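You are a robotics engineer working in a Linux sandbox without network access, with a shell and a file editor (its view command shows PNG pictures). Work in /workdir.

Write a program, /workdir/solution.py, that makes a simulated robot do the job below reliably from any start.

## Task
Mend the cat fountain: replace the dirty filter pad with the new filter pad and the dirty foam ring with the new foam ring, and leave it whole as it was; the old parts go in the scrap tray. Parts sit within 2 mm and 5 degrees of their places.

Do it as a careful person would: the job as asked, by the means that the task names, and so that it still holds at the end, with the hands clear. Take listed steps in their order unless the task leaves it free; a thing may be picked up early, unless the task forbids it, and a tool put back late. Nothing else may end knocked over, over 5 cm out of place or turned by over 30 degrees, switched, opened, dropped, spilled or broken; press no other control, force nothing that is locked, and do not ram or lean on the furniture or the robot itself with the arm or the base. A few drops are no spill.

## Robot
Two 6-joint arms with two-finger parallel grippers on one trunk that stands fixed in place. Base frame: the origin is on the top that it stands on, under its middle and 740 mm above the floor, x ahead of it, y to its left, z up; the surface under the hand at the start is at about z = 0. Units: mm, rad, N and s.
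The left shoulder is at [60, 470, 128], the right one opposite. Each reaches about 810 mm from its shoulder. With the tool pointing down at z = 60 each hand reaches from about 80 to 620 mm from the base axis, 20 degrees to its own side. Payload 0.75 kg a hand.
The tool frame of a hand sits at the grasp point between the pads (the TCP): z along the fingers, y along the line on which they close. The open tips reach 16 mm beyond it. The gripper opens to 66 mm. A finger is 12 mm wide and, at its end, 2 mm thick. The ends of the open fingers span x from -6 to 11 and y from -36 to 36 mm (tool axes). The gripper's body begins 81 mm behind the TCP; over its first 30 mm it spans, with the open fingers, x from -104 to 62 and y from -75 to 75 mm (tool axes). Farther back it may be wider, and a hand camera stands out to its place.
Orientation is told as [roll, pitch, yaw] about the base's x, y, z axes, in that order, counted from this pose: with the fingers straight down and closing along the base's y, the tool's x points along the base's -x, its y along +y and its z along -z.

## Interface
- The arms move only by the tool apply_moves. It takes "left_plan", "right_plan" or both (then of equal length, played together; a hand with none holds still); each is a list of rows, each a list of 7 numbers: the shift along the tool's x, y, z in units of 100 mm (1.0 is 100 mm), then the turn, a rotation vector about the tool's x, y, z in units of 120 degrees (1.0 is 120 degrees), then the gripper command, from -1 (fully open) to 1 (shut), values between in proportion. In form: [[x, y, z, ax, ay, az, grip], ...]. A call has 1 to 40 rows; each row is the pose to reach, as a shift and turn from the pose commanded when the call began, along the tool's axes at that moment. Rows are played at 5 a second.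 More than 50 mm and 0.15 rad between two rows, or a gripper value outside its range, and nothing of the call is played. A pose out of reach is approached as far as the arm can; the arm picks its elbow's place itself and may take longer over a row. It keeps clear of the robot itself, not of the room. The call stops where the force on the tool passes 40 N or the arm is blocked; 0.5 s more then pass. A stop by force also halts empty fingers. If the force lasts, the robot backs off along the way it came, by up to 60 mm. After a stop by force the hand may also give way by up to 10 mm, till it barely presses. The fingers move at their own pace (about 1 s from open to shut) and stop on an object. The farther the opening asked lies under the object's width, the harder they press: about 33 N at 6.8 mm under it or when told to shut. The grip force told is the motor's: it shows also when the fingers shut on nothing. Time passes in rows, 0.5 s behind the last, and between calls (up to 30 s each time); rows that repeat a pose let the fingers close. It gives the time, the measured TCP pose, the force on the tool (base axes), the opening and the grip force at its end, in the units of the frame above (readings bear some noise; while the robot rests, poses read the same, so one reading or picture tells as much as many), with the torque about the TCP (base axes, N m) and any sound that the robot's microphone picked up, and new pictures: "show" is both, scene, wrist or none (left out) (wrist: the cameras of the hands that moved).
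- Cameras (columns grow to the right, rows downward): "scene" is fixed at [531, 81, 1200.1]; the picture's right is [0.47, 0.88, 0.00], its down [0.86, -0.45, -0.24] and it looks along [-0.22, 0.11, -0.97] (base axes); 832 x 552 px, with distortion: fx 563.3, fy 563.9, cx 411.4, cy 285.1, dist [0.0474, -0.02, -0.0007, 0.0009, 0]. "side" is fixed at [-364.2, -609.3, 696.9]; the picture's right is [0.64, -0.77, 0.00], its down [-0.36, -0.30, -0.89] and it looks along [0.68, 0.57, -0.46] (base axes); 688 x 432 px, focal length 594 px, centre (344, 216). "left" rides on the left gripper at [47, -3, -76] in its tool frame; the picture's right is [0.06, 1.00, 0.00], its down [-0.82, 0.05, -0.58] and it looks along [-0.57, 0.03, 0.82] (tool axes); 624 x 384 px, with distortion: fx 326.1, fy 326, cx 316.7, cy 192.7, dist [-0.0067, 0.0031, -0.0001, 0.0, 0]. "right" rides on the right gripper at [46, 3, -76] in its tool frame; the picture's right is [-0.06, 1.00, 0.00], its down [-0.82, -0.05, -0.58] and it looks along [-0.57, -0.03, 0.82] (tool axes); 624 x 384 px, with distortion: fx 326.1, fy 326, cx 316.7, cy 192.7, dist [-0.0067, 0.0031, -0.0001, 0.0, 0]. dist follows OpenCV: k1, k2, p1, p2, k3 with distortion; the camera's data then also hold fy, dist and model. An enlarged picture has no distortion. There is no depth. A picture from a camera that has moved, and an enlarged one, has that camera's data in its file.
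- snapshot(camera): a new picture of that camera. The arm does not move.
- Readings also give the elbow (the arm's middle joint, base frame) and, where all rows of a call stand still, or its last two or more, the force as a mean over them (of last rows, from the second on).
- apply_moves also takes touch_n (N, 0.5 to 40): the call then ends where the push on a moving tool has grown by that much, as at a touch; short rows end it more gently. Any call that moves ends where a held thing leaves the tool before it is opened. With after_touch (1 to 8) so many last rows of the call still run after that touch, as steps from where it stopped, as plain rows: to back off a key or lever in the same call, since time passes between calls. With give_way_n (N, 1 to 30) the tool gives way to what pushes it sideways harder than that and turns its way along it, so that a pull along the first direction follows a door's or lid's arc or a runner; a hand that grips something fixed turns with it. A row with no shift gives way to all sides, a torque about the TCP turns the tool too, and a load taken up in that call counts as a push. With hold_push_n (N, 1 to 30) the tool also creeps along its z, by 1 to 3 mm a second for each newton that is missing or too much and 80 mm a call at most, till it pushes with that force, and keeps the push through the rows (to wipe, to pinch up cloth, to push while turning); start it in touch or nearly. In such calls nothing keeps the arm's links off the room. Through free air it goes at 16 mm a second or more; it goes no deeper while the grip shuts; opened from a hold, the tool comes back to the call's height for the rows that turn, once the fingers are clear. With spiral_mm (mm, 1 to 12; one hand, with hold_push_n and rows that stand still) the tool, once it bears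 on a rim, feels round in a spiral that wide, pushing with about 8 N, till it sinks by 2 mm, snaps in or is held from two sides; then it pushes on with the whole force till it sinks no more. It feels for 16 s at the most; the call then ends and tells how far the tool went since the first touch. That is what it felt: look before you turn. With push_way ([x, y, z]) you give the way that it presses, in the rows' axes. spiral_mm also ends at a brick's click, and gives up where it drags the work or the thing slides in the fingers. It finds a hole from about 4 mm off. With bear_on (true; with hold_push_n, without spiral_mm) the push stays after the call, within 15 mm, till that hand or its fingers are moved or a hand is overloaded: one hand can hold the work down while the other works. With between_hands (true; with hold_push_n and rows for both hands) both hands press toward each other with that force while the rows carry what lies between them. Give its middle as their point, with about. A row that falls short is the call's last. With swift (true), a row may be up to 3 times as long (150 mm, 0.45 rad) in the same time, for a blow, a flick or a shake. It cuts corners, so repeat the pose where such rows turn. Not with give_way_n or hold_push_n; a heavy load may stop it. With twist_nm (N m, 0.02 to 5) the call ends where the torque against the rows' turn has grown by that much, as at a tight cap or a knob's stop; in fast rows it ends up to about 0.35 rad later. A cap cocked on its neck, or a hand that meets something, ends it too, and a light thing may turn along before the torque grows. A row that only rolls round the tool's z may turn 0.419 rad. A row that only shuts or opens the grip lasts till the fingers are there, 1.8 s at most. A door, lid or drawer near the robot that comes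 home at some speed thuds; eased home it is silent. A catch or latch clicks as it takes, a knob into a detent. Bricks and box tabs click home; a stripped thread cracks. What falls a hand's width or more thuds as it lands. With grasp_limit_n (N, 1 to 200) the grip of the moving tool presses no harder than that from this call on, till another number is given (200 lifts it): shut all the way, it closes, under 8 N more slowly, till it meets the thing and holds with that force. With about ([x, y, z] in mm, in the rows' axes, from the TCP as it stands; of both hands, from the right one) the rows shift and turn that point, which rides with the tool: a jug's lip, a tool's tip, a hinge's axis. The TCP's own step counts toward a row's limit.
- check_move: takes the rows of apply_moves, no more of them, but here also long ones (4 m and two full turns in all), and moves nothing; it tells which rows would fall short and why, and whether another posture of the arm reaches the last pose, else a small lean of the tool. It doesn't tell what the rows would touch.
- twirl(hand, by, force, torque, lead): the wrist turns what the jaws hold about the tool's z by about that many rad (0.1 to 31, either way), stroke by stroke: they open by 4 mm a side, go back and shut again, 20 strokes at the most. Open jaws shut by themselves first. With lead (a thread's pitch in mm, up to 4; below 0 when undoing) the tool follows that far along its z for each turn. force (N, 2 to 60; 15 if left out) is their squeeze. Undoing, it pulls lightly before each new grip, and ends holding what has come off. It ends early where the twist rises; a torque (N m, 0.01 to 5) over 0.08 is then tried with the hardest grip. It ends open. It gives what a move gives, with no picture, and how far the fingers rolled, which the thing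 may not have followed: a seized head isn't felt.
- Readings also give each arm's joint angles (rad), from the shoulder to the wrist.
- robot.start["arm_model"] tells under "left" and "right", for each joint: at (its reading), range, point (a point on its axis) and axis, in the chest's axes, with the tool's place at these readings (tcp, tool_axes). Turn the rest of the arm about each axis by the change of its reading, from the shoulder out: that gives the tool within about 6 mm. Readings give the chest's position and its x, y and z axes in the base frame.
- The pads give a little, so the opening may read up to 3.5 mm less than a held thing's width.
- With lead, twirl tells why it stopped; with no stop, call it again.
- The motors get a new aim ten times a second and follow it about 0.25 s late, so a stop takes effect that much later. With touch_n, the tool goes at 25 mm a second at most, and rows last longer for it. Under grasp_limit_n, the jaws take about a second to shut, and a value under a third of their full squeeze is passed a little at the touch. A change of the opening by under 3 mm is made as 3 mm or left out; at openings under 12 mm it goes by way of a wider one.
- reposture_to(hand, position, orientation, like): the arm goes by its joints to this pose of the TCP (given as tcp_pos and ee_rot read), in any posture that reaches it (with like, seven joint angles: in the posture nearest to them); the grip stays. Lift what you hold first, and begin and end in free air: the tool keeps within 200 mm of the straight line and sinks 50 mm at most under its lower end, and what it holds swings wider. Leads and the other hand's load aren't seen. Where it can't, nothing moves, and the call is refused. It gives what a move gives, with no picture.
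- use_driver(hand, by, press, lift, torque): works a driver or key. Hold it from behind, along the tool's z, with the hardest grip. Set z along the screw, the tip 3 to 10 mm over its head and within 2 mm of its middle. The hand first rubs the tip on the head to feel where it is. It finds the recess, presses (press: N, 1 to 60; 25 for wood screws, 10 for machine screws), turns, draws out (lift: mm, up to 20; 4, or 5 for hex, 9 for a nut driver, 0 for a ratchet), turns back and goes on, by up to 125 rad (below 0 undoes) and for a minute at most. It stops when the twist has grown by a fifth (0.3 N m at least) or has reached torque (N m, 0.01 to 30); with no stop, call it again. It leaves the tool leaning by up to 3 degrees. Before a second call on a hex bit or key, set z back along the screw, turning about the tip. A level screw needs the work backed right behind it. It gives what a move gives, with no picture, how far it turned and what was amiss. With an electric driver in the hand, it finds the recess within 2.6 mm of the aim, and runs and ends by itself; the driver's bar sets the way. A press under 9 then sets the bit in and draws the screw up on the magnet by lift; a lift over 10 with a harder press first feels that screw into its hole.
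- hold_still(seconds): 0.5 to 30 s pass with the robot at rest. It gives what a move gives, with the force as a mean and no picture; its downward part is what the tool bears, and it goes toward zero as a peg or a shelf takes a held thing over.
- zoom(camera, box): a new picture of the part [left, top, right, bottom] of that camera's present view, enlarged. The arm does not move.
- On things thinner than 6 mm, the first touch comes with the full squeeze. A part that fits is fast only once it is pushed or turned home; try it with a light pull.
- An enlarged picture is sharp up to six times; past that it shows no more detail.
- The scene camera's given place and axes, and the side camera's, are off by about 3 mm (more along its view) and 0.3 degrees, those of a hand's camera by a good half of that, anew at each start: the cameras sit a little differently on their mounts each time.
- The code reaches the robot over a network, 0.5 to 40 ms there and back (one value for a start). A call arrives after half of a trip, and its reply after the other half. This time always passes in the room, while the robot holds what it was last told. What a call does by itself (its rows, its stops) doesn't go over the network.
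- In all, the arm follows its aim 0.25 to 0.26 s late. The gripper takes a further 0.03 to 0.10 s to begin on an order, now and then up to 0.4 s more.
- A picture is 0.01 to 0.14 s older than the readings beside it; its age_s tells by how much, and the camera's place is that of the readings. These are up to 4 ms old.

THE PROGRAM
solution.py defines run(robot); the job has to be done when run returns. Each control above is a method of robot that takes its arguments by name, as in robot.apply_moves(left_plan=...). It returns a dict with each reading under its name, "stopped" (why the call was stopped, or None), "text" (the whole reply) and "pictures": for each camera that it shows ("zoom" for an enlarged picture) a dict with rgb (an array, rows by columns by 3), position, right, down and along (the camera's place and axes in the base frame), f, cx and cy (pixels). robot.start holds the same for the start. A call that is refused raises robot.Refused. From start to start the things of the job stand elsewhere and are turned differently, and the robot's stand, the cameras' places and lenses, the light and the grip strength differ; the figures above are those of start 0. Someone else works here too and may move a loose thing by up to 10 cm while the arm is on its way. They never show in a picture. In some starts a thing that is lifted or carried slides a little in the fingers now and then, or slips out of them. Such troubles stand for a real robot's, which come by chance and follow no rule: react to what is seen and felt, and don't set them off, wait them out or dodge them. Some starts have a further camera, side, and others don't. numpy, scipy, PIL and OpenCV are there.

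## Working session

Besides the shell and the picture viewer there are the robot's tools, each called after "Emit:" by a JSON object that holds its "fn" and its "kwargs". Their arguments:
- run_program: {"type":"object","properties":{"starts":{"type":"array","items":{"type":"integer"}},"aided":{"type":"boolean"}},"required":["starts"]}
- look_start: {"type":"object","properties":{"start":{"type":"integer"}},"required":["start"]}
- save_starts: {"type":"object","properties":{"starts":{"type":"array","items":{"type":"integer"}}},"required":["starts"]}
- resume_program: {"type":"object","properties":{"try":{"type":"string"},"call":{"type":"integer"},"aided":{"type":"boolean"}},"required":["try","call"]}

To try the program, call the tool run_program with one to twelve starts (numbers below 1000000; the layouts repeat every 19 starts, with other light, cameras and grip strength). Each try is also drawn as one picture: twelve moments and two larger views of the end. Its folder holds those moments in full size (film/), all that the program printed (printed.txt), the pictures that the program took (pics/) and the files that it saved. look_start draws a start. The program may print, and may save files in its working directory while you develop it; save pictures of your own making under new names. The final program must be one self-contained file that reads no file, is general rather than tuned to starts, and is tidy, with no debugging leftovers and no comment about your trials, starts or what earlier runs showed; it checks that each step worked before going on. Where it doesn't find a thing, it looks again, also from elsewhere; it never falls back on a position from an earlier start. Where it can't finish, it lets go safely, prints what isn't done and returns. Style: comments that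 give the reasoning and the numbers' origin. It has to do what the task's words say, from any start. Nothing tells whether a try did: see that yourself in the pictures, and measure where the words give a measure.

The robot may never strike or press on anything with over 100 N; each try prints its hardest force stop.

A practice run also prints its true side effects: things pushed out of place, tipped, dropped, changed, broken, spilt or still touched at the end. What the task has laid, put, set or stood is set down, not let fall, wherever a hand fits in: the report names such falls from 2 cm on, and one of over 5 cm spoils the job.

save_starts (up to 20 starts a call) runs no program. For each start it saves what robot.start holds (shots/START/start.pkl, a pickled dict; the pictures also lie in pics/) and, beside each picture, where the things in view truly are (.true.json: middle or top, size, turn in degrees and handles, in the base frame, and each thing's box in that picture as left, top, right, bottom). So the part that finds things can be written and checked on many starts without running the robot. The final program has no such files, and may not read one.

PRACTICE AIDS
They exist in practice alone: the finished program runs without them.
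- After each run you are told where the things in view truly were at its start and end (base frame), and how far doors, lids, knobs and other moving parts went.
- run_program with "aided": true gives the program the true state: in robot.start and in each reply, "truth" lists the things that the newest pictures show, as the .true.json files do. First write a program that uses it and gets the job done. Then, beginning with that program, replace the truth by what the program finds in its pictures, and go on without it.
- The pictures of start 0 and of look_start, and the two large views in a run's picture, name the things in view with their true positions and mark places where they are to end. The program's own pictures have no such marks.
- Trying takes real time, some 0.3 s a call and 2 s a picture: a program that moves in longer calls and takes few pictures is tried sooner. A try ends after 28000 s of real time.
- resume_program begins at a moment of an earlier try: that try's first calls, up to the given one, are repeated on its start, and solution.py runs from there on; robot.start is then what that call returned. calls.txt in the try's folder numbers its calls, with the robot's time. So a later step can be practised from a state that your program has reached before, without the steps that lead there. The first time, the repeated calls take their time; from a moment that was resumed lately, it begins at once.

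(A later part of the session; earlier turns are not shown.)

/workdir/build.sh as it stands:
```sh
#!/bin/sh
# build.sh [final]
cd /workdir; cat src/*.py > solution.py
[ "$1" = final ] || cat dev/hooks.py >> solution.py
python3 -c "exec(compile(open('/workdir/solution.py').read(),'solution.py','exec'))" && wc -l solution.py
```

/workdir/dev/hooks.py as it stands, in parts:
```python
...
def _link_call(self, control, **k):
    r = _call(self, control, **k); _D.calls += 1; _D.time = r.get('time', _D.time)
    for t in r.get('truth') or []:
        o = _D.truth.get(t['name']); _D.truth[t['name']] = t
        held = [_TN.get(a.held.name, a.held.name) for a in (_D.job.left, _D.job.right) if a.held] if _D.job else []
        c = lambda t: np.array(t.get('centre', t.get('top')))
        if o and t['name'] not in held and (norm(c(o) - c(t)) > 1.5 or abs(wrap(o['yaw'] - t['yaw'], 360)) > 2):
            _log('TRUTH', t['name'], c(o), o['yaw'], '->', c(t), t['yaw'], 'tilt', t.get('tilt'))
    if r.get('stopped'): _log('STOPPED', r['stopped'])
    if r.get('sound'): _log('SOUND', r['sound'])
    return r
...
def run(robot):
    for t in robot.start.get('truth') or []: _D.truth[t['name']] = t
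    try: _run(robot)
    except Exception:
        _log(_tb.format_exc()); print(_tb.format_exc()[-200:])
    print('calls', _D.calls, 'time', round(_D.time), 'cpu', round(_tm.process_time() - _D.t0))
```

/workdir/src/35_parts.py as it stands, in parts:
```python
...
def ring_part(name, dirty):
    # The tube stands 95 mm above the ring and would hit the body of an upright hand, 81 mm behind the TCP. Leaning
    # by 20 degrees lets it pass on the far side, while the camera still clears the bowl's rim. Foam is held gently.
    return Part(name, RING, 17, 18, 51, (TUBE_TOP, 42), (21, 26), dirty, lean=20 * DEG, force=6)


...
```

```bash
cd /workdir && grep -h TRUTH runs/012_start1/log.txt | sed 's/  */ /g' | cut -c1-150; dev/lg 012 215 222 "search|add"; cat runs/012_start1/printed.txt | tail -5
```

```text
 11 21.8 9s TRUTH scrap tray [ 440. -120. 4.] -90.0 -> [ 440. -120. 15.] -90.0 tilt 0
 12 21.8 9s TRUTH scrap tray [ 440. -120. 15.] -90.0 -> [ 440. -120. 4.] -90.0 tilt None
 12 21.8 9s TRUTH scrap tray [ 440. -120. 4.] -90.0 -> [ 440. -120. 15.] -90.0 tilt 0
 13 25.9 10s TRUTH scrap tray [ 440. -120. 15.] -90.0 -> [ 440. -120. 4.] -90.0 tilt None
 13 25.9 10s TRUTH scrap tray [ 440. -120. 4.] -90.0 -> [ 440. -120. 15.] -90.0 tilt 0
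 14 25.9 10s TRUTH scrap tray [ 440. -120. 15.] -90.0 -> [ 440. -120. 4.] -90.0 tilt None
 14 25.9 10s TRUTH scrap tray [ 440. -120. 4.] -90.0 -> [ 440. -120. 15.] -90.0 tilt 0
 15 31.3 10s TRUTH scrap tray [ 440. -120. 15.] -90.0 -> [ 440. -120. 4.] -90.0 tilt None
 15 31.3 10s TRUTH scrap tray [ 440. -120. 4.] -90.0 -> [ 440. -120. 15.] -90.0 tilt 0
 16 31.3 10s TRUTH scrap tray [ 440. -120. 15.] -90.0 -> [ 440. -120. 4.] -90.0 tilt None
 16 31.3 10s TRUTH scrap tray [ 440. -120. 4.] -90.0 -> [ 440. -120. 15.] -90.0 tilt 0
 17 35.3 10s TRUTH scrap tray [ 440. -120. 15.] -90.0 -> [ 440. -120. 4.] -90.0 tilt None
 17 35.3 10s TRUTH scrap tray [ 440. -120. 4.] -90.0 -> [ 440. -120. 15.] -90.0 tilt 0
 18 35.3 10s TRUTH scrap tray [ 440. -120. 15.] -90.0 -> [ 440. -120. 4.] -90.0 tilt None
 18 35.3 10s TRUTH scrap tray [ 440. -120. 4.] -90.0 -> [ 440. -120. 15.] -90.0 tilt 0
 19 39.5 10s TRUTH scrap tray [ 440. -120. 15.] -90.0 -> [ 440. -120. 4.] -90.0 tilt None
 35 71.7 11s TRUTH scrap tray [ 440. -120. 4.] -90.0 -> [ 440. -120. 15.] -90.0 tilt 0
 36 71.7 11s TRUTH scrap tray [ 440. -120. 15.] -90.0 -> [ 440. -120. 4.] -90.0 tilt None
 36 71.7 11s TRUTH scrap tray [ 440. -120. 4.] -90.0 -> [ 440. -120. 15.] -90.0 tilt 0
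 37 72.9 11s TRUTH scrap tray [ 440. -120. 15.] -90.0 -> [ 440. -120. 4.] -90.0 tilt None
 37 72.9 11s TRUTH scrap tray [ 440. -120. 4.] -90.0 -> [ 440. -120. 15.] -90.0 tilt 0
 38 75.5 11s TRUTH scrap tray [ 440. -120. 15.] -90.0 -> [ 440. -120. 4.] -90.0 tilt None
 38 75.5 11s TRUTH scrap tray [ 440. -120. 4.] -90.0 -> [ 440. -120. 15.] -90.0 tilt 0
 39 75.5 11s TRUTH scrap tray [ 440. -120. 15.] -90.0 -> [ 440. -120. 4.] -90.0 tilt None
 39 75.5 11s TRUTH scrap tray [ 440. -120. 4.] -90.0 -> [ 440. -120. 15.] -90.0 tilt 0
 40 76.7 11s TRUTH scrap tray [ 440. -120. 15.] -90.0 -> [ 440. -120. 4.] -90.0 tilt None
 40 76.7 11s TRUTH scrap tray [ 440. -120. 4.] -90.0 -> [ 440. -120. 15.] -90.0 tilt 0
 41 77.6 11s TRUTH scrap tray [ 440. -120. 15.] -90.0 -> [ 440. -120. 4.] -90.0 tilt None
 41 77.6 11s TRUTH scrap tray [ 440. -120. 4.] -90.0 -> [ 440. -120. 15.] -90.0 tilt 0
 42 79.3 11s TRUTH scrap tray [ 440. -120. 15.] -90.0 -> [ 440. -120. 4.] -90.0 tilt None
 42 79.3 11s TRUTH scrap tray [ 440. -120. 4.] -90.0 -> [ 440. -120. 15.] -90.0 tilt 0
 43 81.0 11s TRUTH scrap tray [ 440. -120. 15.] -90.0 -> [ 440. -120. 4.] -90.0 tilt None
 43 81.0 11s TRUTH scrap tray [ 440. -120. 4.] -90.0 -> [ 440. -120. 15.] -90.0 tilt 0
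 44 82.4 11s TRUTH scrap tray [ 440. -120. 15.] -90.0 -> [ 440. -120. 4.] -90.0 tilt None
 44 82.4 11s TRUTH scrap tray [ 440. -120. 4.] -90.0 -> [ 440. -120. 15.] -90.0 tilt 0
 45 83.5 11s TRUTH scrap tray [ 440. -120. 15.] -90.0 -> [ 440. -120. 4.] -90.0 tilt None
 45 83.5 11s TRUTH scrap tray [ 440. -120. 4.] -90.0 -> [ 440. -120. 15.] -90.0 tilt 0
 46 85.2 11s TRUTH scrap tray [ 440. -120. 15.] -90.0 -> [ 440. -120. 4.] -90.0 tilt None
 46 85.2 11s TRUTH scrap tray [ 440. -120. 4.] -90.0 -> [ 440. -120. 15.] -90.0 tilt 0
 47 87.3 11s TRUTH scrap tray [ 440. -120. 15.] -90.0 -> [ 440. -120. 4.] -90.0 tilt None
 47 87.3 11s TRUTH scrap tray [ 440. -120. 4.] -90.0 -> [ 440. -120. 15.] -90.0 tilt 0
 48 87.3 11s TRUTH scrap tray [ 440. -120. 15.] -90.0 -> [ 440. -120. 4.] -90.0 tilt None
 48 87.3 11s TRUTH scrap tray [ 440. -120. 4.] -90.0 -> [ 440. -120. 15.] -90.0 tilt 0
 49 94.0 11s TRUTH scrap tray [ 440. -120. 15.] -90.0 -> [ 440. -120. 4.] -90.0 tilt None
 58 110.4 12s TRUTH scrap tray [ 440. -120. 4.] -90.0 -> [ 440. -120. 15.] -90.0 tilt 0
 59 110.4 12s TRUTH scrap tray [ 440. -120. 15.] -90.0 -> [ 440. -120. 4.] -90.0 tilt None
 59 110.4 12s TRUTH scrap tray [ 440. -120. 4.] -90.0 -> [ 440. -120. 15.] -90.0 tilt 0
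 60 111.9 12s TRUTH scrap tray [ 440. -120. 15.] -90.0 -> [ 440. -120. 4.] -90.0 tilt None
 60 111.9 12s TRUTH scrap tray [ 440. -120. 4.] -90.0 -> [ 440. -120. 15.] -90.0 tilt 0
 61 114.4 12s TRUTH scrap tray [ 440. -120. 15.] -90.0 -> [ 440. -120. 4.] -90.0 tilt None
 61 114.4 12s TRUTH scrap tray [ 440. -120. 4.] -90.0 -> [ 440. -120. 15.] -90.0 tilt 0
 62 114.4 12s TRUTH scrap tray [ 440. -120. 15.] -90.0 -> [ 440. -120. 4.] -90.0 tilt None
 62 114.4 12s TRUTH scrap tray [ 440. -120. 4.] -90.0 -> [ 440. -120. 15.] -90.0 tilt 0
 63 116.3 12s TRUTH scrap tray [ 440. -120. 15.] -90.0 -> [ 440. -120. 4.] -90.0 tilt None
 63 116.3 12s TRUTH scrap tray [ 440. -120. 4.] -90.0 -> [ 440. -120. 15.] -90.0 tilt 0
 64 118.0 12s TRUTH scrap tray [ 440. -120. 15.] -90.0 -> [ 440. -120. 4.] -90.0 tilt None
 64 118.0 12s TRUTH scrap tray [ 440. -120. 4.] -90.0 -> [ 440. -120. 15.] -90.0 tilt 0
 65 119.7 12s TRUTH scrap tray [ 440. -120. 15.] -90.0 -> [ 440. -120. 4.] -90.0 tilt None
 65 119.7 12s TRUTH scrap tray [ 440. -120. 4.] -90.0 -> [ 440. -120. 15.] -90.0 tilt 0
 66 121.1 12s TRUTH scrap tray [ 440. -120. 15.] -90.0 -> [ 440. -120. 4.] -90.0 tilt None
 66 121.1 12s TRUTH scrap tray [ 440. -120. 4.] -90.0 -> [ 440. -120. 15.] -90.0 tilt 0
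 67 122.2 12s TRUTH scrap tray [ 440. -120. 15.] -90.0 -> [ 440. -120. 4.] -90.0 tilt None
 67 122.2 12s TRUTH scrap tray [ 440. -120. 4.] -90.0 -> [ 440. -120. 15.] -90.0 tilt 0
 68 124.5 12s TRUTH scrap tray [ 440. -120. 15.] -90.0 -> [ 440. -120. 4.] -90.0 tilt None
 68 124.5 12s TRUTH scrap tray [ 440. -120. 4.] -90.0 -> [ 440. -120. 15.] -90.0 tilt 0
 69 127.8 12s TRUTH scrap tray [ 440. -120. 15.] -90.0 -> [ 440. -120. 4.] -90.0 tilt None
 69 127.8 12s TRUTH scrap tray [ 440. -120. 4.] -90.0 -> [ 440. -120. 15.] -90.0 tilt 0
 70 127.8 12s TRUTH scrap tray [ 440. -120. 15.] -90.0 -> [ 440. -120. 4.] -90.0 tilt None
 70 127.8 12s TRUTH scrap tray [ 440. -120. 4.] -90.0 -> [ 440. -120. 15.] -90.0 tilt 0
 71 132.3 12s TRUTH scrap tray [ 440. -120. 15.] -90.0 -> [ 440. -120. 4.] -90.0 tilt None
 80 146.8 12s TRUTH scrap tray [ 440. -120. 4.] -90.0 -> [ 440. -120. 15.] -90.0 tilt 0
 81 146.8 12s TRUTH scrap tray [ 440. -120. 15.] -90.0 -> [ 440. -120. 4.] -90.0 tilt None
 81 146.8 12s TRUTH scrap tray [ 440. -120. 4.] -90.0 -> [ 440. -120. 15.] -90.0 tilt 0
 82 148.4 13s TRUTH scrap tray [ 440. -120. 15.] -90.0 -> [ 440. -120. 4.] -90.0 tilt None
 82 148.4 13s TRUTH scrap tray [ 440. -120. 4.] -90.0 -> [ 440. -120. 15.] -90.0 tilt 0
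 83 151.0 13s TRUTH scrap tray [ 440. -120. 15.] -90.0 -> [ 440. -120. 4.] -90.0 tilt None
 83 151.0 13s TRUTH scrap tray [ 440. -120. 4.] -90.0 -> [ 440. -120. 15.] -90.0 tilt 0
 84 151.0 13s TRUTH scrap tray [ 440. -120. 15.] -90.0 -> [ 440. -120. 4.] -90.0 tilt None
 84 151.0 13s TRUTH scrap tray [ 440. -120. 4.] -90.0 -> [ 440. -120. 15.] -90.0 tilt 0
 85 152.4 13s TRUTH scrap tray [ 440. -120. 15.] -90.0 -> [ 440. -120. 4.] -90.0 tilt None
 85 152.4 13s TRUTH scrap tray [ 440. -120. 4.] -90.0 -> [ 440. -120. 15.] -90.0 tilt 0
 86 154.1 13s TRUTH scrap tray [ 440. -120. 15.] -90.0 -> [ 440. -120. 4.] -90.0 tilt None
 86 154.1 13s TRUTH scrap tray [ 440. -120. 4.] -90.0 -> [ 440. -120. 15.] -90.0 tilt 0
 87 155.8 13s TRUTH scrap tray [ 440. -120. 15.] -90.0 -> [ 440. -120. 4.] -90.0 tilt None
 87 155.8 13s TRUTH scrap tray [ 440. -120. 4.] -90.0 -> [ 440. -120. 15.] -90.0 tilt 0
 88 157.6 13s TRUTH scrap tray [ 440. -120. 15.] -90.0 -> [ 440. -120. 4.] -90.0 tilt None
 88 157.6 13s TRUTH scrap tray [ 440. -120. 4.] -90.0 -> [ 440. -120. 15.] -90.0 tilt 0
 89 158.7 13s TRUTH scrap tray [ 440. -120. 15.] -90.0 -> [ 440. -120. 4.] -90.0 tilt None
 89 158.7 13s TRUTH scrap tray [ 440. -120. 4.] -90.0 -> [ 440. -120. 15.] -90.0 tilt 0
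 90 158.7 13s TRUTH scrap tray [ 440. -120. 15.] -90.0 -> [ 440. -120. 4.] -90.0 tilt None
 90 158.7 13s TRUTH scrap tray [ 440. -120. 4.] -90.0 -> [ 440. -120. 15.] -90.0 tilt 0
 91 159.9 13s TRUTH scrap tray [ 440. -120. 15.] -90.0 -> [ 440. -120. 4.] -90.0 tilt None
 91 159.9 13s TRUTH scrap tray [ 440. -120. 4.] -90.0 -> [ 440. -120. 15.] -90.0 tilt 0
 92 161.6 13s TRUTH scrap tray [ 440. -120. 15.] -90.0 -> [ 440. -120. 4.] -90.0 tilt None
 92 161.6 13s TRUTH scrap tray [ 440. -120. 4.] -90.0 -> [ 440. -120. 15.] -90.0 tilt 0
 93 163.3 13s TRUTH scrap tray [ 440. -120. 15.] -90.0 -> [ 440. -120. 4.] -90.0 tilt None
 93 163.3 13s TRUTH scrap tray [ 440. -120. 4.] -90.0 -> [ 440. -120. 15.] -90.0 tilt 0
 94 164.7 13s TRUTH scrap tray [ 440. -120. 15.] -90.0 -> [ 440. -120. 4.] -90.0 tilt None
 94 164.7 13s TRUTH scrap tray [ 440. -120. 4.] -90.0 -> [ 440. -120. 15.] -90.0 tilt 0
 95 165.8 13s TRUTH scrap tray [ 440. -120. 15.] -90.0 -> [ 440. -120. 4.] -90.0 tilt None
 95 165.8 13s TRUTH scrap tray [ 440. -120. 4.] -90.0 -> [ 440. -120. 15.] -90.0 tilt 0
 96 168.1 13s TRUTH scrap tray [ 440. -120. 15.] -90.0 -> [ 440. -120. 4.] -90.0 tilt None
 96 168.1 13s TRUTH scrap tray [ 440. -120. 4.] -90.0 -> [ 440. -120. 15.] -90.0 tilt 0
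 97 171.6 13s TRUTH scrap tray [ 440. -120. 15.] -90.0 -> [ 440. -120. 4.] -90.0 tilt None
 97 171.6 13s TRUTH scrap tray [ 440. -120. 4.] -90.0 -> [ 440. -120. 15.] -90.0 tilt 0
 98 171.6 13s TRUTH scrap tray [ 440. -120. 15.] -90.0 -> [ 440. -120. 4.] -90.0 tilt None
 98 171.6 13s TRUTH scrap tray [ 440. -120. 4.] -90.0 -> [ 440. -120. 15.] -90.0 tilt 0
 99 175.9 13s TRUTH scrap tray [ 440. -120. 15.] -90.0 -> [ 440. -120. 4.] -90.0 tilt None
 99 175.9 13s TRUTH scrap tray [ 440. -120. 4.] -90.0 -> [ 440. -120. 15.] -90.0 tilt 0
 100 175.9 13s TRUTH scrap tray [ 440. -120. 15.] -90.0 -> [ 440. -120. 4.] -90.0 tilt None
 100 175.9 13s TRUTH scrap tray [ 440. -120. 4.] -90.0 -> [ 440. -120. 15.] -90.0 tilt 0
 101 177.7 13s TRUTH scrap tray [ 440. -120. 15.] -90.0 -> [ 440. -120. 4.] -90.0 tilt None
 101 177.7 13s TRUTH scrap tray [ 440. -120. 4.] -90.0 -> [ 440. -120. 15.] -90.0 tilt 0
 102 179.4 13s TRUTH scrap tray [ 440. -120. 15.] -90.0 -> [ 440. -120. 4.] -90.0 tilt None
 102 179.4 13s TRUTH scrap tray [ 440. -120. 4.] -90.0 -> [ 440. -120. 15.] -90.0 tilt 0
 103 180.6 13s TRUTH scrap tray [ 440. -120. 15.] -90.0 -> [ 440. -120. 4.] -90.0 tilt None
 103 180.6 13s TRUTH scrap tray [ 440. -120. 4.] -90.0 -> [ 440. -120. 15.] -90.0 tilt 0
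 104 181.7 13s TRUTH scrap tray [ 440. -120. 15.] -90.0 -> [ 440. -120. 4.] -90.0 tilt None
 104 181.7 13s TRUTH scrap tray [ 440. -120. 4.] -90.0 -> [ 440. -120. 15.] -90.0 tilt 0
 105 183.9 13s TRUTH scrap tray [ 440. -120. 15.] -90.0 -> [ 440. -120. 4.] -90.0 tilt None
 105 183.9 13s TRUTH scrap tray [ 440. -120. 4.] -90.0 -> [ 440. -120. 15.] -90.0 tilt 0
 106 186.2 13s TRUTH scrap tray [ 440. -120. 15.] -90.0 -> [ 440. -120. 4.] -90.0 tilt None
 106 186.2 13s TRUTH scrap tray [ 440. -120. 4.] -90.0 -> [ 440. -120. 15.] -90.0 tilt 0
 107 186.2 13s TRUTH scrap tray [ 440. -120. 15.] -90.0 -> [ 440. -120. 4.] -90.0 tilt None
 107 186.2 13s TRUTH scrap tray [ 440. -120. 4.] -90.0 -> [ 440. -120. 15.] -90.0 tilt 0
 108 194.9 13s TRUTH scrap tray [ 440. -120. 15.] -90.0 -> [ 440. -120. 4.] -90.0 tilt None
 110 202.3 13s TRUTH scrap tray [ 440. -120. 4.] -90.0 -> [ 440. -120. 15.] -90.0 tilt 0
 111 202.3 13s TRUTH scrap tray [ 440. -120. 15.] -90.0 -> [ 440. -120. 4.] -90.0 tilt None
 111 202.3 13s TRUTH scrap tray [ 440. -120. 4.] -90.0 -> [ 440. -120. 15.] -90.0 tilt 0
 112 206.2 14s TRUTH scrap tray [ 440. -120. 15.] -90.0 -> [ 440. -120. 4.] -90.0 tilt None
 112 206.2 14s TRUTH scrap tray [ 440. -120. 4.] -90.0 -> [ 440. -120. 15.] -90.0 tilt 0
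 113 206.2 14s TRUTH scrap tray [ 440. -120. 15.] -90.0 -> [ 440. -120. 4.] -90.0 tilt None
 113 206.2 14s TRUTH scrap tray [ 440. -120. 4.] -90.0 -> [ 440. -120. 15.] -90.0 tilt 0
 114 211.2 14s TRUTH scrap tray [ 440. -120. 15.] -90.0 -> [ 440. -120. 4.] -90.0 tilt None
 114 211.2 14s TRUTH scrap tray [ 440. -120. 4.] -90.0 -> [ 440. -120. 15.] -90.0 tilt 0
 115 211.2 14s TRUTH scrap tray [ 440. -120. 15.] -90.0 -> [ 440. -120. 4.] -90.0 tilt None
 115 211.2 14s TRUTH scrap tray [ 440. -120. 4.] -90.0 -> [ 440. -120. 15.] -90.0 tilt 0
 116 215.7 14s TRUTH scrap tray [ 440. -120. 15.] -90.0 -> [ 440. -120. 4.] -90.0 tilt None
 116 215.7 14s TRUTH scrap tray [ 440. -120. 4.] -90.0 -> [ 440. -120. 15.] -90.0 tilt 0
 117 215.7 14s TRUTH scrap tray [ 440. -120. 15.] -90.0 -> [ 440. -120. 4.] -90.0 tilt None
 117 215.7 14s TRUTH scrap tray [ 440. -120. 4.] -90.0 -> [ 440. -120. 15.] -90.0 tilt 0
 118 219.9 14s TRUTH scrap tray [ 440. -120. 15.] -90.0 -> [ 440. -120. 4.] -90.0 tilt None
 118 219.9 14s TRUTH scrap tray [ 440. -120. 4.] -90.0 -> [ 440. -120. 15.] -90.0 tilt 0
 119 219.9 14s TRUTH scrap tray [ 440. -120. 15.] -90.0 -> [ 440. -120. 4.] -90.0 tilt None
 119 219.9 14s TRUTH scrap tray [ 440. -120. 4.] -90.0 -> [ 440. -120. 15.] -90.0 tilt 0
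 120 221.0 14s TRUTH scrap tray [ 440. -120. 15.] -90.0 -> [ 440. -120. 4.] -90.0 tilt None
 120 221.0 14s TRUTH scrap tray [ 440. -120. 4.] -90.0 -> [ 440. -120. 15.] -90.0 tilt 0
 121 223.5 14s TRUTH scrap tray [ 440. -120. 15.] -90.0 -> [ 440. -120. 4.] -90.0 tilt None
 121 223.5 14s TRUTH scrap tray [ 440. -120. 4.] -90.0 -> [ 440. -120. 15.] -90.0 tilt 0
 122 223.5 14s TRUTH scrap tray [ 440. -120. 15.] -90.0 -> [ 440. -120. 4.] -90.0 tilt None
 122 223.5 14s TRUTH scrap tray [ 440. -120. 4.] -90.0 -> [ 440. -120. 15.] -90.0 tilt 0
 123 225.4 15s TRUTH scrap tray [ 440. -120. 15.] -90.0 -> [ 440. -120. 4.] -90.0 tilt None
 123 225.4 15s TRUTH scrap tray [ 440. -120. 4.] -90.0 -> [ 440. -120. 15.] -90.0 tilt 0
 124 227.2 15s TRUTH scrap tray [ 440. -120. 15.] -90.0 -> [ 440. -120. 4.] -90.0 tilt None
 124 227.2 15s TRUTH scrap tray [ 440. -120. 4.] -90.0 -> [ 440. -120. 15.] -90.0 tilt 0
 125 228.5 15s TRUTH scrap tray [ 440. -120. 15.] -90.0 -> [ 440. -120. 4.] -90.0 tilt None
 125 228.5 15s TRUTH scrap tray [ 440. -120. 4.] -90.0 -> [ 440. -120. 15.] -90.0 tilt 0
 126 229.6 15s TRUTH scrap tray [ 440. -120. 15.] -90.0 -> [ 440. -120. 4.] -90.0 tilt None
 126 229.6 15s TRUTH scrap tray [ 440. -120. 4.] -90.0 -> [ 440. -120. 15.] -90.0 tilt 0
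 127 231.9 15s TRUTH scrap tray [ 440. -120. 15.] -90.0 -> [ 440. -120. 4.] -90.0 tilt None
 127 231.9 15s TRUTH scrap tray [ 440. -120. 4.] -90.0 -> [ 440. -120. 15.] -90.0 tilt 0
 128 233.8 15s TRUTH scrap tray [ 440. -120. 15.] -90.0 -> [ 440. -120. 4.] -90.0 tilt None
 128 233.8 15s TRUTH scrap tray [ 440. -120. 4.] -90.0 -> [ 440. -120. 15.] -90.0 tilt 0
 129 233.8 15s TRUTH scrap tray [ 440. -120. 15.] -90.0 -> [ 440. -120. 4.] -90.0 tilt None
 129 233.8 15s TRUTH scrap tray [ 440. -120. 4.] -90.0 -> [ 440. -120. 15.] -90.0 tilt 0
 130 238.7 15s TRUTH scrap tray [ 440. -120. 15.] -90.0 -> [ 440. -120. 4.] -90.0 tilt None
 130 238.7 15s TRUTH scrap tray [ 440. -120. 4.] -90.0 -> [ 440. -120. 15.] -90.0 tilt 0
 131 238.7 15s TRUTH scrap tray [ 440. -120. 15.] -90.0 -> [ 440. -120. 4.] -90.0 tilt None
< truncated lines 169-172 >
...one
 133 242.2 15s TRUTH scrap tray [ 440. -120. 4.] -90.0 -> [ 440. -120. 15.] -90.0 tilt 0
 134 243.6 15s TRUTH scrap tray [ 440. -120. 15.] -90.0 -> [ 440. -120. 4.] -90.0 tilt None
 134 243.6 15s TRUTH scrap tray [ 440. -120. 4.] -90.0 -> [ 440. -120. 15.] -90.0 tilt 0
 135 244.7 15s TRUTH scrap tray [ 440. -120. 15.] -90.0 -> [ 440. -120. 4.] -90.0 tilt None
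 135 244.7 15s TRUTH scrap tray [ 440. -120. 4.] -90.0 -> [ 440. -120. 15.] -90.0 tilt 0
 136 247.0 15s TRUTH scrap tray [ 440. -120. 15.] -90.0 -> [ 440. -120. 4.] -90.0 tilt None
 136 247.0 15s TRUTH scrap tray [ 440. -120. 4.] -90.0 -> [ 440. -120. 15.] -90.0 tilt 0
 137 247.0 15s TRUTH scrap tray [ 440. -120. 15.] -90.0 -> [ 440. -120. 4.] -90.0 tilt None
 137 247.0 15s TRUTH scrap tray [ 440. -120. 4.] -90.0 -> [ 440. -120. 15.] -90.0 tilt 0
 138 252.5 15s TRUTH scrap tray [ 440. -120. 15.] -90.0 -> [ 440. -120. 4.] -90.0 tilt None
 139 258.9 15s TRUTH scrap tray [ 440. -120. 4.] -90.0 -> [ 440. -120. 15.] -90.0 tilt 0
 140 258.9 15s TRUTH scrap tray [ 440. -120. 15.] -90.0 -> [ 440. -120. 4.] -90.0 tilt None
 140 258.9 15s TRUTH scrap tray [ 440. -120. 4.] -90.0 -> [ 440. -120. 15.] -90.0 tilt 0
 141 260.7 15s TRUTH scrap tray [ 440. -120. 15.] -90.0 -> [ 440. -120. 4.] -90.0 tilt None
 141 260.7 15s TRUTH scrap tray [ 440. -120. 4.] -90.0 -> [ 440. -120. 15.] -90.0 tilt 0
 142 263.2 15s TRUTH scrap tray [ 440. -120. 15.] -90.0 -> [ 440. -120. 4.] -90.0 tilt None
 142 263.2 15s TRUTH scrap tray [ 440. -120. 4.] -90.0 -> [ 440. -120. 15.] -90.0 tilt 0
 143 263.2 15s TRUTH scrap tray [ 440. -120. 15.] -90.0 -> [ 440. -120. 4.] -90.0 tilt None
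 143 263.2 15s TRUTH scrap tray [ 440. -120. 4.] -90.0 -> [ 440. -120. 15.] -90.0 tilt 0
 144 264.5 15s TRUTH scrap tray [ 440. -120. 15.] -90.0 -> [ 440. -120. 4.] -90.0 tilt None
 144 264.5 15s TRUTH scrap tray [ 440. -120. 4.] -90.0 -> [ 440. -120. 15.] -90.0 tilt 0
 145 266.3 15s TRUTH scrap tray [ 440. -120. 15.] -90.0 -> [ 440. -120. 4.] -90.0 tilt None
 145 266.3 15s TRUTH scrap tray [ 440. -120. 4.] -90.0 -> [ 440. -120. 15.] -90.0 tilt 0
 146 268.0 15s TRUTH scrap tray [ 440. -120. 15.] -90.0 -> [ 440. -120. 4.] -90.0 tilt None
 146 268.0 15s TRUTH scrap tray [ 440. -120. 4.] -90.0 -> [ 440. -120. 15.] -90.0 tilt 0
 147 269.5 15s TRUTH scrap tray [ 440. -120. 15.] -90.0 -> [ 440. -120. 4.] -90.0 tilt None
 147 269.5 15s TRUTH scrap tray [ 440. -120. 4.] -90.0 -> [ 440. -120. 15.] -90.0 tilt 0
 148 270.6 15s TRUTH scrap tray [ 440. -120. 15.] -90.0 -> [ 440. -120. 4.] -90.0 tilt None
 148 270.6 15s TRUTH scrap tray [ 440. -120. 4.] -90.0 -> [ 440. -120. 15.] -90.0 tilt 0
 149 270.6 15s TRUTH scrap tray [ 440. -120. 15.] -90.0 -> [ 440. -120. 4.] -90.0 tilt None
 149 270.6 15s TRUTH scrap tray [ 440. -120. 4.] -90.0 -> [ 440. -120. 15.] -90.0 tilt 0
 150 272.6 16s TRUTH scrap tray [ 440. -120. 15.] -90.0 -> [ 440. -120. 4.] -90.0 tilt None
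 150 272.6 16s TRUTH scrap tray [ 440. -120. 4.] -90.0 -> [ 440. -120. 15.] -90.0 tilt 0
 151 274.3 16s TRUTH scrap tray [ 440. -120. 15.] -90.0 -> [ 440. -120. 4.] -90.0 tilt None
 151 274.3 16s TRUTH scrap tray [ 440. -120. 4.] -90.0 -> [ 440. -120. 15.] -90.0 tilt 0
 152 275.6 16s TRUTH scrap tray [ 440. -120. 15.] -90.0 -> [ 440. -120. 4.] -90.0 tilt None
 152 275.6 16s TRUTH scrap tray [ 440. -120. 4.] -90.0 -> [ 440. -120. 15.] -90.0 tilt 0
 153 276.6 16s TRUTH scrap tray [ 440. -120. 15.] -90.0 -> [ 440. -120. 4.] -90.0 tilt None
 153 276.6 16s TRUTH scrap tray [ 440. -120. 4.] -90.0 -> [ 440. -120. 15.] -90.0 tilt 0
 154 279.1 16s TRUTH scrap tray [ 440. -120. 15.] -90.0 -> [ 440. -120. 4.] -90.0 tilt None
 154 279.1 16s TRUTH scrap tray [ 440. -120. 4.] -90.0 -> [ 440. -120. 15.] -90.0 tilt 0
 155 282.6 16s TRUTH scrap tray [ 440. -120. 15.] -90.0 -> [ 440. -120. 4.] -90.0 tilt None
 155 282.6 16s TRUTH scrap tray [ 440. -120. 4.] -90.0 -> [ 440. -120. 15.] -90.0 tilt 0
 156 282.6 16s TRUTH scrap tray [ 440. -120. 15.] -90.0 -> [ 440. -120. 4.] -90.0 tilt None
 156 282.6 16s TRUTH scrap tray [ 440. -120. 4.] -90.0 -> [ 440. -120. 15.] -90.0 tilt 0
 157 289.3 16s TRUTH scrap tray [ 440. -120. 15.] -90.0 -> [ 440. -120. 4.] -90.0 tilt None
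 166 305.7 16s TRUTH scrap tray [ 440. -120. 4.] -90.0 -> [ 440. -120. 15.] -90.0 tilt 0
 167 305.7 16s TRUTH scrap tray [ 440. -120. 15.] -90.0 -> [ 440. -120. 4.] -90.0 tilt None
 167 305.7 16s TRUTH scrap tray [ 440. -120. 4.] -90.0 -> [ 440. -120. 15.] -90.0 tilt 0
 168 306.8 16s TRUTH scrap tray [ 440. -120. 15.] -90.0 -> [ 440. -120. 4.] -90.0 tilt None
 168 306.8 16s TRUTH scrap tray [ 440. -120. 4.] -90.0 -> [ 440. -120. 15.] -90.0 tilt 0
 169 309.4 16s TRUTH scrap tray [ 440. -120. 15.] -90.0 -> [ 440. -120. 4.] -90.0 tilt None
 169 309.4 16s TRUTH scrap tray [ 440. -120. 4.] -90.0 -> [ 440. -120. 15.] -90.0 tilt 0
 170 309.4 16s TRUTH scrap tray [ 440. -120. 15.] -90.0 -> [ 440. -120. 4.] -90.0 tilt None
 170 309.4 16s TRUTH scrap tray [ 440. -120. 4.] -90.0 -> [ 440. -120. 15.] -90.0 tilt 0
 171 310.7 16s TRUTH scrap tray [ 440. -120. 15.] -90.0 -> [ 440. -120. 4.] -90.0 tilt None
 171 310.7 16s TRUTH scrap tray [ 440. -120. 4.] -90.0 -> [ 440. -120. 15.] -90.0 tilt 0
 172 311.6 16s TRUTH scrap tray [ 440. -120. 15.] -90.0 -> [ 440. -120. 4.] -90.0 tilt None
 172 311.6 16s TRUTH scrap tray [ 440. -120. 4.] -90.0 -> [ 440. -120. 15.] -90.0 tilt 0
 173 312.5 16s TRUTH scrap tray [ 440. -120. 15.] -90.0 -> [ 440. -120. 4.] -90.0 tilt None
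 173 312.5 16s TRUTH scrap tray [ 440. -120. 4.] -90.0 -> [ 440. -120. 15.] -90.0 tilt 0
 174 313.6 16s TRUTH scrap tray [ 440. -120. 15.] -90.0 -> [ 440. -120. 4.] -90.0 tilt None
 174 313.6 16s TRUTH scrap tray [ 440. -120. 4.] -90.0 -> [ 440. -120. 15.] -90.0 tilt 0
 175 315.4 16s TRUTH scrap tray [ 440. -120. 15.] -90.0 -> [ 440. -120. 4.] -90.0 tilt None
 175 315.4 16s TRUTH scrap tray [ 440. -120. 4.] -90.0 -> [ 440. -120. 15.] -90.0 tilt 0
 176 317.1 16s TRUTH scrap tray [ 440. -120. 15.] -90.0 -> [ 440. -120. 4.] -90.0 tilt None
 176 317.1 16s TRUTH scrap tray [ 440. -120. 4.] -90.0 -> [ 440. -120. 15.] -90.0 tilt 0
 177 318.8 16s TRUTH scrap tray [ 440. -120. 15.] -90.0 -> [ 440. -120. 4.] -90.0 tilt None
 177 318.8 16s TRUTH scrap tray [ 440. -120. 4.] -90.0 -> [ 440. -120. 15.] -90.0 tilt 0
 178 320.5 16s TRUTH scrap tray [ 440. -120. 15.] -90.0 -> [ 440. -120. 4.] -90.0 tilt None
 178 320.5 16s TRUTH scrap tray [ 440. -120. 4.] -90.0 -> [ 440. -120. 15.] -90.0 tilt 0
 179 322.1 16s TRUTH scrap tray [ 440. -120. 15.] -90.0 -> [ 440. -120. 4.] -90.0 tilt None
 179 322.1 16s TRUTH scrap tray [ 440. -120. 4.] -90.0 -> [ 440. -120. 15.] -90.0 tilt 0
 180 323.2 16s TRUTH scrap tray [ 440. -120. 15.] -90.0 -> [ 440. -120. 4.] -90.0 tilt None
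 180 323.2 16s TRUTH scrap tray [ 440. -120. 4.] -90.0 -> [ 440. -120. 15.] -90.0 tilt 0
 181 323.2 16s TRUTH scrap tray [ 440. -120. 15.] -90.0 -> [ 440. -120. 4.] -90.0 tilt None
 181 323.2 16s TRUTH scrap tray [ 440. -120. 4.] -90.0 -> [ 440. -120. 15.] -90.0 tilt 0
 182 324.5 17s TRUTH scrap tray [ 440. -120. 15.] -90.0 -> [ 440. -120. 4.] -90.0 tilt None
 182 324.5 17s TRUTH scrap tray [ 440. -120. 4.] -90.0 -> [ 440. -120. 15.] -90.0 tilt 0
 183 325.6 17s TRUTH scrap tray [ 440. -120. 15.] -90.0 -> [ 440. -120. 4.] -90.0 tilt None
 183 325.6 17s TRUTH scrap tray [ 440. -120. 4.] -90.0 -> [ 440. -120. 15.] -90.0 tilt 0
 184 326.6 17s TRUTH scrap tray [ 440. -120. 15.] -90.0 -> [ 440. -120. 4.] -90.0 tilt None
 184 326.6 17s TRUTH scrap tray [ 440. -120. 4.] -90.0 -> [ 440. -120. 15.] -90.0 tilt 0
 185 327.5 17s TRUTH scrap tray [ 440. -120. 15.] -90.0 -> [ 440. -120. 4.] -90.0 tilt None
 185 327.5 17s TRUTH scrap tray [ 440. -120. 4.] -90.0 -> [ 440. -120. 15.] -90.0 tilt 0
 186 329.2 17s TRUTH scrap tray [ 440. -120. 15.] -90.0 -> [ 440. -120. 4.] -90.0 tilt None
 186 329.2 17s TRUTH scrap tray [ 440. -120. 4.] -90.0 -> [ 440. -120. 15.] -90.0 tilt 0
 187 330.9 17s TRUTH scrap tray [ 440. -120. 15.] -90.0 -> [ 440. -120. 4.] -90.0 tilt None
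 187 330.9 17s TRUTH scrap tray [ 440. -120. 4.] -90.0 -> [ 440. -120. 15.] -90.0 tilt 0
 188 332.3 17s TRUTH scrap tray [ 440. -120. 15.] -90.0 -> [ 440. -120. 4.] -90.0 tilt None
 188 332.3 17s TRUTH scrap tray [ 440. -120. 4.] -90.0 -> [ 440. -120. 15.] -90.0 tilt 0
 189 333.2 17s TRUTH scrap tray [ 440. -120. 15.] -90.0 -> [ 440. -120. 4.] -90.0 tilt None
 189 333.2 17s TRUTH scrap tray [ 440. -120. 4.] -90.0 -> [ 440. -120. 15.] -90.0 tilt 0
 190 335.3 17s TRUTH scrap tray [ 440. -120. 15.] -90.0 -> [ 440. -120. 4.] -90.0 tilt None
 190 335.3 17s TRUTH scrap tray [ 440. -120. 4.] -90.0 -> [ 440. -120. 15.] -90.0 tilt 0
 191 340.2 17s TRUTH scrap tray [ 440. -120. 15.] -90.0 -> [ 440. -120. 4.] -90.0 tilt None
 191 340.2 17s TRUTH scrap tray [ 440. -120. 4.] -90.0 -> [ 440. -120. 15.] -90.0 tilt 0
 192 340.2 17s TRUTH scrap tray [ 440. -120. 15.] -90.0 -> [ 440. -120. 4.] -90.0 tilt None
 192 340.2 17s TRUTH scrap tray [ 440. -120. 4.] -90.0 -> [ 440. -120. 15.] -90.0 tilt 0
 193 346.5 17s TRUTH scrap tray [ 440. -120. 15.] -90.0 -> [ 440. -120. 4.] -90.0 tilt None
 202 362.6 17s TRUTH scrap tray [ 440. -120. 4.] -90.0 -> [ 440. -120. 15.] -90.0 tilt 0
 203 362.6 17s TRUTH scrap tray [ 440. -120. 15.] -90.0 -> [ 440. -120. 4.] -90.0 tilt None
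 203 362.6 17s TRUTH scrap tray [ 440. -120. 4.] -90.0 -> [ 440. -120. 15.] -90.0 tilt 0
 204 364.4 17s TRUTH scrap tray [ 440. -120. 15.] -90.0 -> [ 440. -120. 4.] -90.0 tilt None
 204 364.4 17s TRUTH scrap tray [ 440. -120. 4.] -90.0 -> [ 440. -120. 15.] -90.0 tilt 0
 205 367.1 17s TRUTH scrap tray [ 440. -120. 15.] -90.0 -> [ 440. -120. 4.] -90.0 tilt None
 205 367.1 17s TRUTH scrap tray [ 440. -120. 4.] -90.0 -> [ 440. -120. 15.] -90.0 tilt 0
 206 367.1 17s TRUTH scrap tray [ 440. -120. 15.] -90.0 -> [ 440. -120. 4.] -90.0 tilt None
 206 367.1 17s TRUTH scrap tray [ 440. -120. 4.] -90.0 -> [ 440. -120. 15.] -90.0 tilt 0
 207 368.4 17s TRUTH scrap tray [ 440. -120. 15.] -90.0 -> [ 440. -120. 4.] -90.0 tilt None
 207 368.4 17s TRUTH scrap tray [ 440. -120. 4.] -90.0 -> [ 440. -120. 15.] -90.0 tilt 0
 208 369.5 17s TRUTH scrap tray [ 440. -120. 15.] -90.0 -> [ 440. -120. 4.] -90.0 tilt None
 208 369.5 17s TRUTH scrap tray [ 440. -120. 4.] -90.0 -> [ 440. -120. 15.] -90.0 tilt 0
 209 370.4 17s TRUTH scrap tray [ 440. -120. 15.] -90.0 -> [ 440. -120. 4.] -90.0 tilt None
 209 370.4 17s TRUTH scrap tray [ 440. -120. 4.] -90.0 -> [ 440. -120. 15.] -90.0 tilt 0
 210 372.1 17s TRUTH scrap tray [ 440. -120. 15.] -90.0 -> [ 440. -120. 4.] -90.0 tilt None
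 210 372.1 17s TRUTH scrap tray [ 440. -120. 4.] -90.0 -> [ 440. -120. 15.] -90.0 tilt 0
 211 373.9 17s TRUTH scrap tray [ 440. -120. 15.] -90.0 -> [ 440. -120. 4.] -90.0 tilt None
 211 373.9 17s TRUTH scrap tray [ 440. -120. 4.] -90.0 -> [ 440. -120. 15.] -90.0 tilt 0
 212 375.6 17s TRUTH scrap tray [ 440. -120. 15.] -90.0 -> [ 440. -120. 4.] -90.0 tilt None
 212 375.6 17s TRUTH scrap tray [ 440. -120. 4.] -90.0 -> [ 440. -120. 15.] -90.0 tilt 0
 213 377.3 17s TRUTH scrap tray [ 440. -120. 15.] -90.0 -> [ 440. -120. 4.] -90.0 tilt None
 213 377.3 17s TRUTH scrap tray [ 440. -120. 4.] -90.0 -> [ 440. -120. 15.] -90.0 tilt 0
 214 379.0 17s TRUTH scrap tray [ 440. -120. 15.] -90.0 -> [ 440. -120. 4.] -90.0 tilt None
 214 379.0 17s TRUTH scrap tray [ 440. -120. 4.] -90.0 -> [ 440. -120. 15.] -90.0 tilt 0
 215 380.8 17s TRUTH scrap tray [ 440. -120. 15.] -90.0 -> [ 440. -120. 4.] -90.0 tilt None
 215 380.8 17s TRUTH scrap tray [ 440. -120. 4.] -90.0 -> [ 440. -120. 15.] -90.0 tilt 0
 216 381.9 17s TRUTH scrap tray [ 440. -120. 15.] -90.0 -> [ 440. -120. 4.] -90.0 tilt None
 216 381.9 17s TRUTH scrap tray [ 440. -120. 4.] -90.0 -> [ 440. -120. 15.] -90.0 tilt 0
 217 383.0 17s TRUTH scrap tray [ 440. -120. 15.] -90.0 -> [ 440. -120. 4.] -90.0 tilt None
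 217 383.0 17s TRUTH scrap tray [ 440. -120. 4.] -90.0 -> [ 440. -120. 15.] -90.0 tilt 0
 218 383.0 17s TRUTH scrap tray [ 440. -120. 15.] -90.0 -> [ 440. -120. 4.] -90.0 tilt None
 218 383.0 17s TRUTH scrap tray [ 440. -120. 4.] -90.0 -> [ 440. -120. 15.] -90.0 tilt 0
 219 384.9 17s TRUTH scrap tray [ 440. -120. 15.] -90.0 -> [ 440. -120. 4.] -90.0 tilt None
 219 384.9 17s TRUTH scrap tray [ 440. -120. 4.] -90.0 -> [ 440. -120. 15.] -90.0 tilt 0
 220 386.6 17s TRUTH scrap tray [ 440. -120. 15.] -90.0 -> [ 440. -120. 4.] -90.0 tilt None
 220 386.6 17s TRUTH scrap tray [ 440. -120. 4.] -90.0 -> [ 440. -120. 15.] -90.0 tilt 0
 221 388.0 17s TRUTH scrap tray [ 440. -120. 15.] -90.0 -> [ 440. -120. 4.] -90.0 tilt None
 221 388.0 17s TRUTH scrap tray [ 440. -120. 4.] -90.0 -> [ 440. -120. 15.] -90.0 tilt 0
215 TRUTH scrap tray [440. -120. 15.] -90.0 -> [440. -120. 4.] -90.0 tilt None
215 TRUTH scrap tray [440. -120. 4.] -90.0 -> [440. -120. 15.] -90.0 tilt 0
215 along <H[250.21 138.27 84.44] lean20.0 yaw-60> off[-0.13 0.23 -0.23] [0.05 -0.01 -0.09] F[-0.2 2.4 2.4] w65.4
216 TRUTH scrap tray [440. -120. 15.] -90.0 -> [440. -120. 4.] -90.0 tilt None
216 TRUTH scrap tray [440. -120. 4.] -90.0 -> [440. -120. 15.] -90.0 tilt 0
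216 along <H[250.21 138.27 80.37] lean20.0 yaw-60> off[-0.05 -0.48 1.04] [0.15 0.05 -0.1] F[1. -0.3 4.8] w65.4
217 TRUTH scrap tray [440. -120. 15.] -90.0 -> [440. -120. 4.] -90.0 tilt None
217 TRUTH scrap tray [440. -120. 4.] -90.0 -> [440. -120. 15.] -90.0 tilt 0
217 along <H[250.21 138.27 78.37] lean20.0 yaw-60> off[0.22 -0.21 -0.46] [0.09 0.02 0.29] F[-0.5 2.9 1.4] w65.4
217 = 0.00
217 sight left dirty foam ring
218 TRUTH scrap tray [440. -120. 15.] -90.0 -> [440. -120. 4.] -90.0 tilt None
218 TRUTH scrap tray [440. -120. 4.] -90.0 -> [440. -120. 15.] -90.0 tilt 0
218 = True <[250.33 137.99 17.] tilt0.0 yaw0.0> true[246. 139. 30.] foot17.0 tilt0 yaw-74.0
218 lower left <H[250.14 138.33 43.37] lean20.0 yaw-60>
219 TRUTH scrap tray [440. -120. 15.] -90.0 -> [440. -120. 4.] -90.0 tilt None
219 TRUTH scrap tray [440. -120. 4.] -90.0 -> [440. -120. 15.] -90.0 tilt 0
219 along <H[250.14 138.33 62.95] lean20.0 yaw-60> off[0.31 -0.19 1.38] [0.12 0.09 0.28] F[-0.4 -1.8 4.1] w65.4
220 TRUTH scrap tray [440. -120. 15.] -90.0 -> [440. -120. 4.] -90.0 tilt None
220 TRUTH scrap tray [440. -120. 4.] -90.0 -> [440. -120. 15.] -90.0 tilt 0
220 along <H[250.14 138.33 47.95] lean20.0 yaw-60> off[0.48 -0.39 1.57] [0.1 0.12 0.24] F[-0.7 -2.1 5.1] w65.4
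221 TRUTH scrap tray [440. -120. 15.] -90.0 -> [440. -120. 4.] -90.0 tilt None
221 TRUTH scrap tray [440. -120. 4.] -90.0 -> [440. -120. 15.] -90.0 tilt 0
221 along <H[250.14 138.33 43.95] lean20.0 yaw-60> off[1.14 -1.02 4.38] [-0.29 -0.11 0.34] F[-1.9 4.3 15.9] w65.4
221 = 4.95
221 !! pick Setback the fingers did not get down beside the dirty foam ring
221 !! scrap Setback the fingers did not get down beside the dirty foam ring
221 Traceback (most recent call last):
  File "solution.py", line 1320, in pick
    raise Setback(f"the fingers did not get down beside the {part.name}")
<run_path>.Setback: the fingers did not get down beside the dirty foam ring

calls 221 time 388 cpu 17
```

```bash
cd /workdir && grep -h TRUTH runs/012_start1/log.txt | grep -v tray | sed 's/  */ /g' | cut -c1-130 | head -24; sed -n '/^def _exp/,$p' solution.py > dev/exp1.py
sed -i "s/        o = _D.truth.get(t\['name'\]); _D.truth/        if 'top' in t: continue\n        o = _D.truth.get(t['name']); _D.truth/; s/    for t in robot.start.get('truth') or \[\]: _D.truth\[t\['name'\]\] = t/    _D.truth.update({t['name']: t for t in robot.start.get('truth') or [] if 'top' not in t})/" dev/hooks.py
sed -i 's/return Part(name, RING, 17, 18, 51/return Part(name, RING, 17, 25, 51/' src/35_parts.py; ./build.sh; cat dev/exp1.py >> solution.py
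```

```text
1579 solution.py
```

Emit:
{"fn": "run_program", "kwargs": {"starts": [1], "aided": true}}

```text
start 1: the program ran to its end; ended at 643 s after 403 calls; force stops 0; side effects: cf sponge is still touched; picture: runs/013_start1/film.png
truly, at the start (base frame, mm): cat fountain bowl middle [246.0, 139.0, 69.0], turned -74.0 degrees; foam ring middle [229.0, 302.0, 13.0], turned -84.0 degrees; filter pad middle [264.0, 505.0, 11.0], turned 73.0 degrees; steel dome middle [246.0, 139.0, 98.0], turned -74.0 degrees; flower spout middle [246.0, 139.0, 139.0], turned -74.0 degrees; scrap tray top [440.0, -120.0, 4.0], turned -90.0 degrees; leaflet middle [576.0, 281.0, 133.0], turned -96.0 degrees
truly, at the end (base frame, mm): cat fountain bowl middle [248.0, 136.0, 69.0], turned -74.0 degrees; foam ring middle [229.0, 302.0, 38.0], turned -89.0 degrees; pump cage middle [21.0, 130.0, 25.0], turned 170.0 degrees; filter holder middle [432.0, 605.0, 17.0], turned 6.0 degrees; filter pad middle [264.0, 505.0, 11.0], turned 73.0 degrees; steel dome middle [367.0, 340.0, 24.0], turned -37.0 degrees; flower spout middle [101.0, 189.0, 17.0], turned 159.0 degrees; dirty filter pad middle [445.0, -163.0, 15.0], turned -129.0 degrees; dirty foam ring middle [421.0, -59.0, 17.0], turned -70.0 degrees; scrap tray top [440.0, -120.0, 4.0], turned -90.0 degrees; leaflet middle [576.0, 281.0, 133.0], turned -96.0 degrees
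calls 403 time 643 cpu 21
```

```bash
cd /workdir && grep -h -E "EXP|TRUTH" runs/013_start1/log.txt | sed 's/  */ /g' | cut -c1-140 | head -50; dev/lg 013 370 403 | grep -E "search|set_fing" | head -40
```

```text
 245 431.7 19s EXP 20 66 pinch [ 0.34 -1.61 39.11] [-3.2 5.7 16.7] [-0.58 -0.44 -0.03]
 262 454.8 19s EXP 20 56 pinch [ 1.03 -0.78 39.08] [-2.2 5.7 17.4] [-0.73 -0.3 0.05]
 275 473.4 19s EXP 16 60 pinch [ 0.12 -0.35 51.41] [-2.7 6.6 17.4] [-0.48 -0.19 0.06]
 295 500.1 19s EXP 24 60 pinch [ 0.97 -2.05 36.1 ] [-4.5 6.2 16.2] [-0.65 -0.45 0.02]
 314 526.2 19s EXP 28 60 pinch [ 1.01 -2.32 34. ] [ 1.2 0.9 21.9] [1.6 0.86 0.09]
 336 555.4 20s EXP 24 66 pinch [ 0.67 -1.58 35.83] [-3.3 5.3 15. ] [-0.59 -0.4 0.02]
 359 586.1 20s EXP 33 60 pinch [ 0.71 -0.77 32.86] [-3.7 1.5 19.5] [1.2 0.53 0.15]
 376 612.0 20s EXP ring 50 15 49.8 0.7
 380 616.8 20s EXP ring 48.5 15 48.6 0.6
 384 621.2 20s EXP ring 47 15 47.1 0.8
 388 626.3 21s EXP ring 0 1 48.3 0.3
 392 631.7 21s EXP ring 0 2 43.3 2.5
 396 637.1 21s EXP ring 0 3 42.6 3.0
 400 641.3 21s EXP ring 48.5 15 48.6 0.6
 402 643.3 21s TRUTH foam ring [228. 302. 13.] -89.0 -> [229. 302. 38.] -89.0 tilt 0
 402 643.3 21s EXP up 48.6
375 set_fingers (50, 15) -> 49.8 gf0.8
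377 search v083 [<[231.87 301.79 -0.43] tilt0.1 yaw-0.1> share0.90 n151] d [-0.26 0.17 -0.43]
378 set_fingers (56, 15) -> 55.9 gf0.0
379 set_fingers (48.5, 15) -> 48.6 gf0.1
381 search v084 [<[231.83 301.49 0.17] tilt0.5 yaw4.5> share0.88 n142] d [-0.3 -0.14 0.17]
382 set_fingers (56, 15) -> 55.9 gf0.0
383 set_fingers (47, 15) -> 47.1 gf1.2
385 search v085 [<[231.76 301.41 -0.51] tilt0.2 yaw1.0> share0.51 n81] d [-0.37 -0.21 -0.51]
386 set_fingers (56, 15) -> 55.9 gf0.1
387 set_fingers (0, 1) -> 48.6 gf1.0
389 search v086 [<[231.89 301.81 -0.16] tilt0.4 yaw5.0> share0.76 n121] d [-0.24 0.19 -0.16]
390 set_fingers (56, 1) -> 56.2 gf0.1
391 set_fingers (0, 2) -> 43.7 gf1.5
393 search v087 [<[230.64 300.42 -0.17] tilt0.3 yaw-0.0> share0.51 n78] d [-1.49 -1.21 -0.17]
394 set_fingers (56, 2) -> 56.2 gf0.1
395 set_fingers (0, 3) -> 42.6 gf4.3
397 search v088 [<[230.75 300.04 -0.31] tilt0.2 yaw-0.1> share0.45 n70] d [-1.38 -1.58 -0.31]
398 set_fingers (56, 15) -> 55.5 gf0.0
399 set_fingers (48.5, 15) -> 48.6 gf0.3
401 search v089 [<[231.73 301.31 -0.03] tilt0.3 yaw-4.4> share0.93 n149] d [-0.4 -0.32 -0.03]
403 search v090 [<[231.79 301.32 24.98] tilt0.6 yaw-4.3> share0.87 n139] d [-0.34 -0.3 -0.02]
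```

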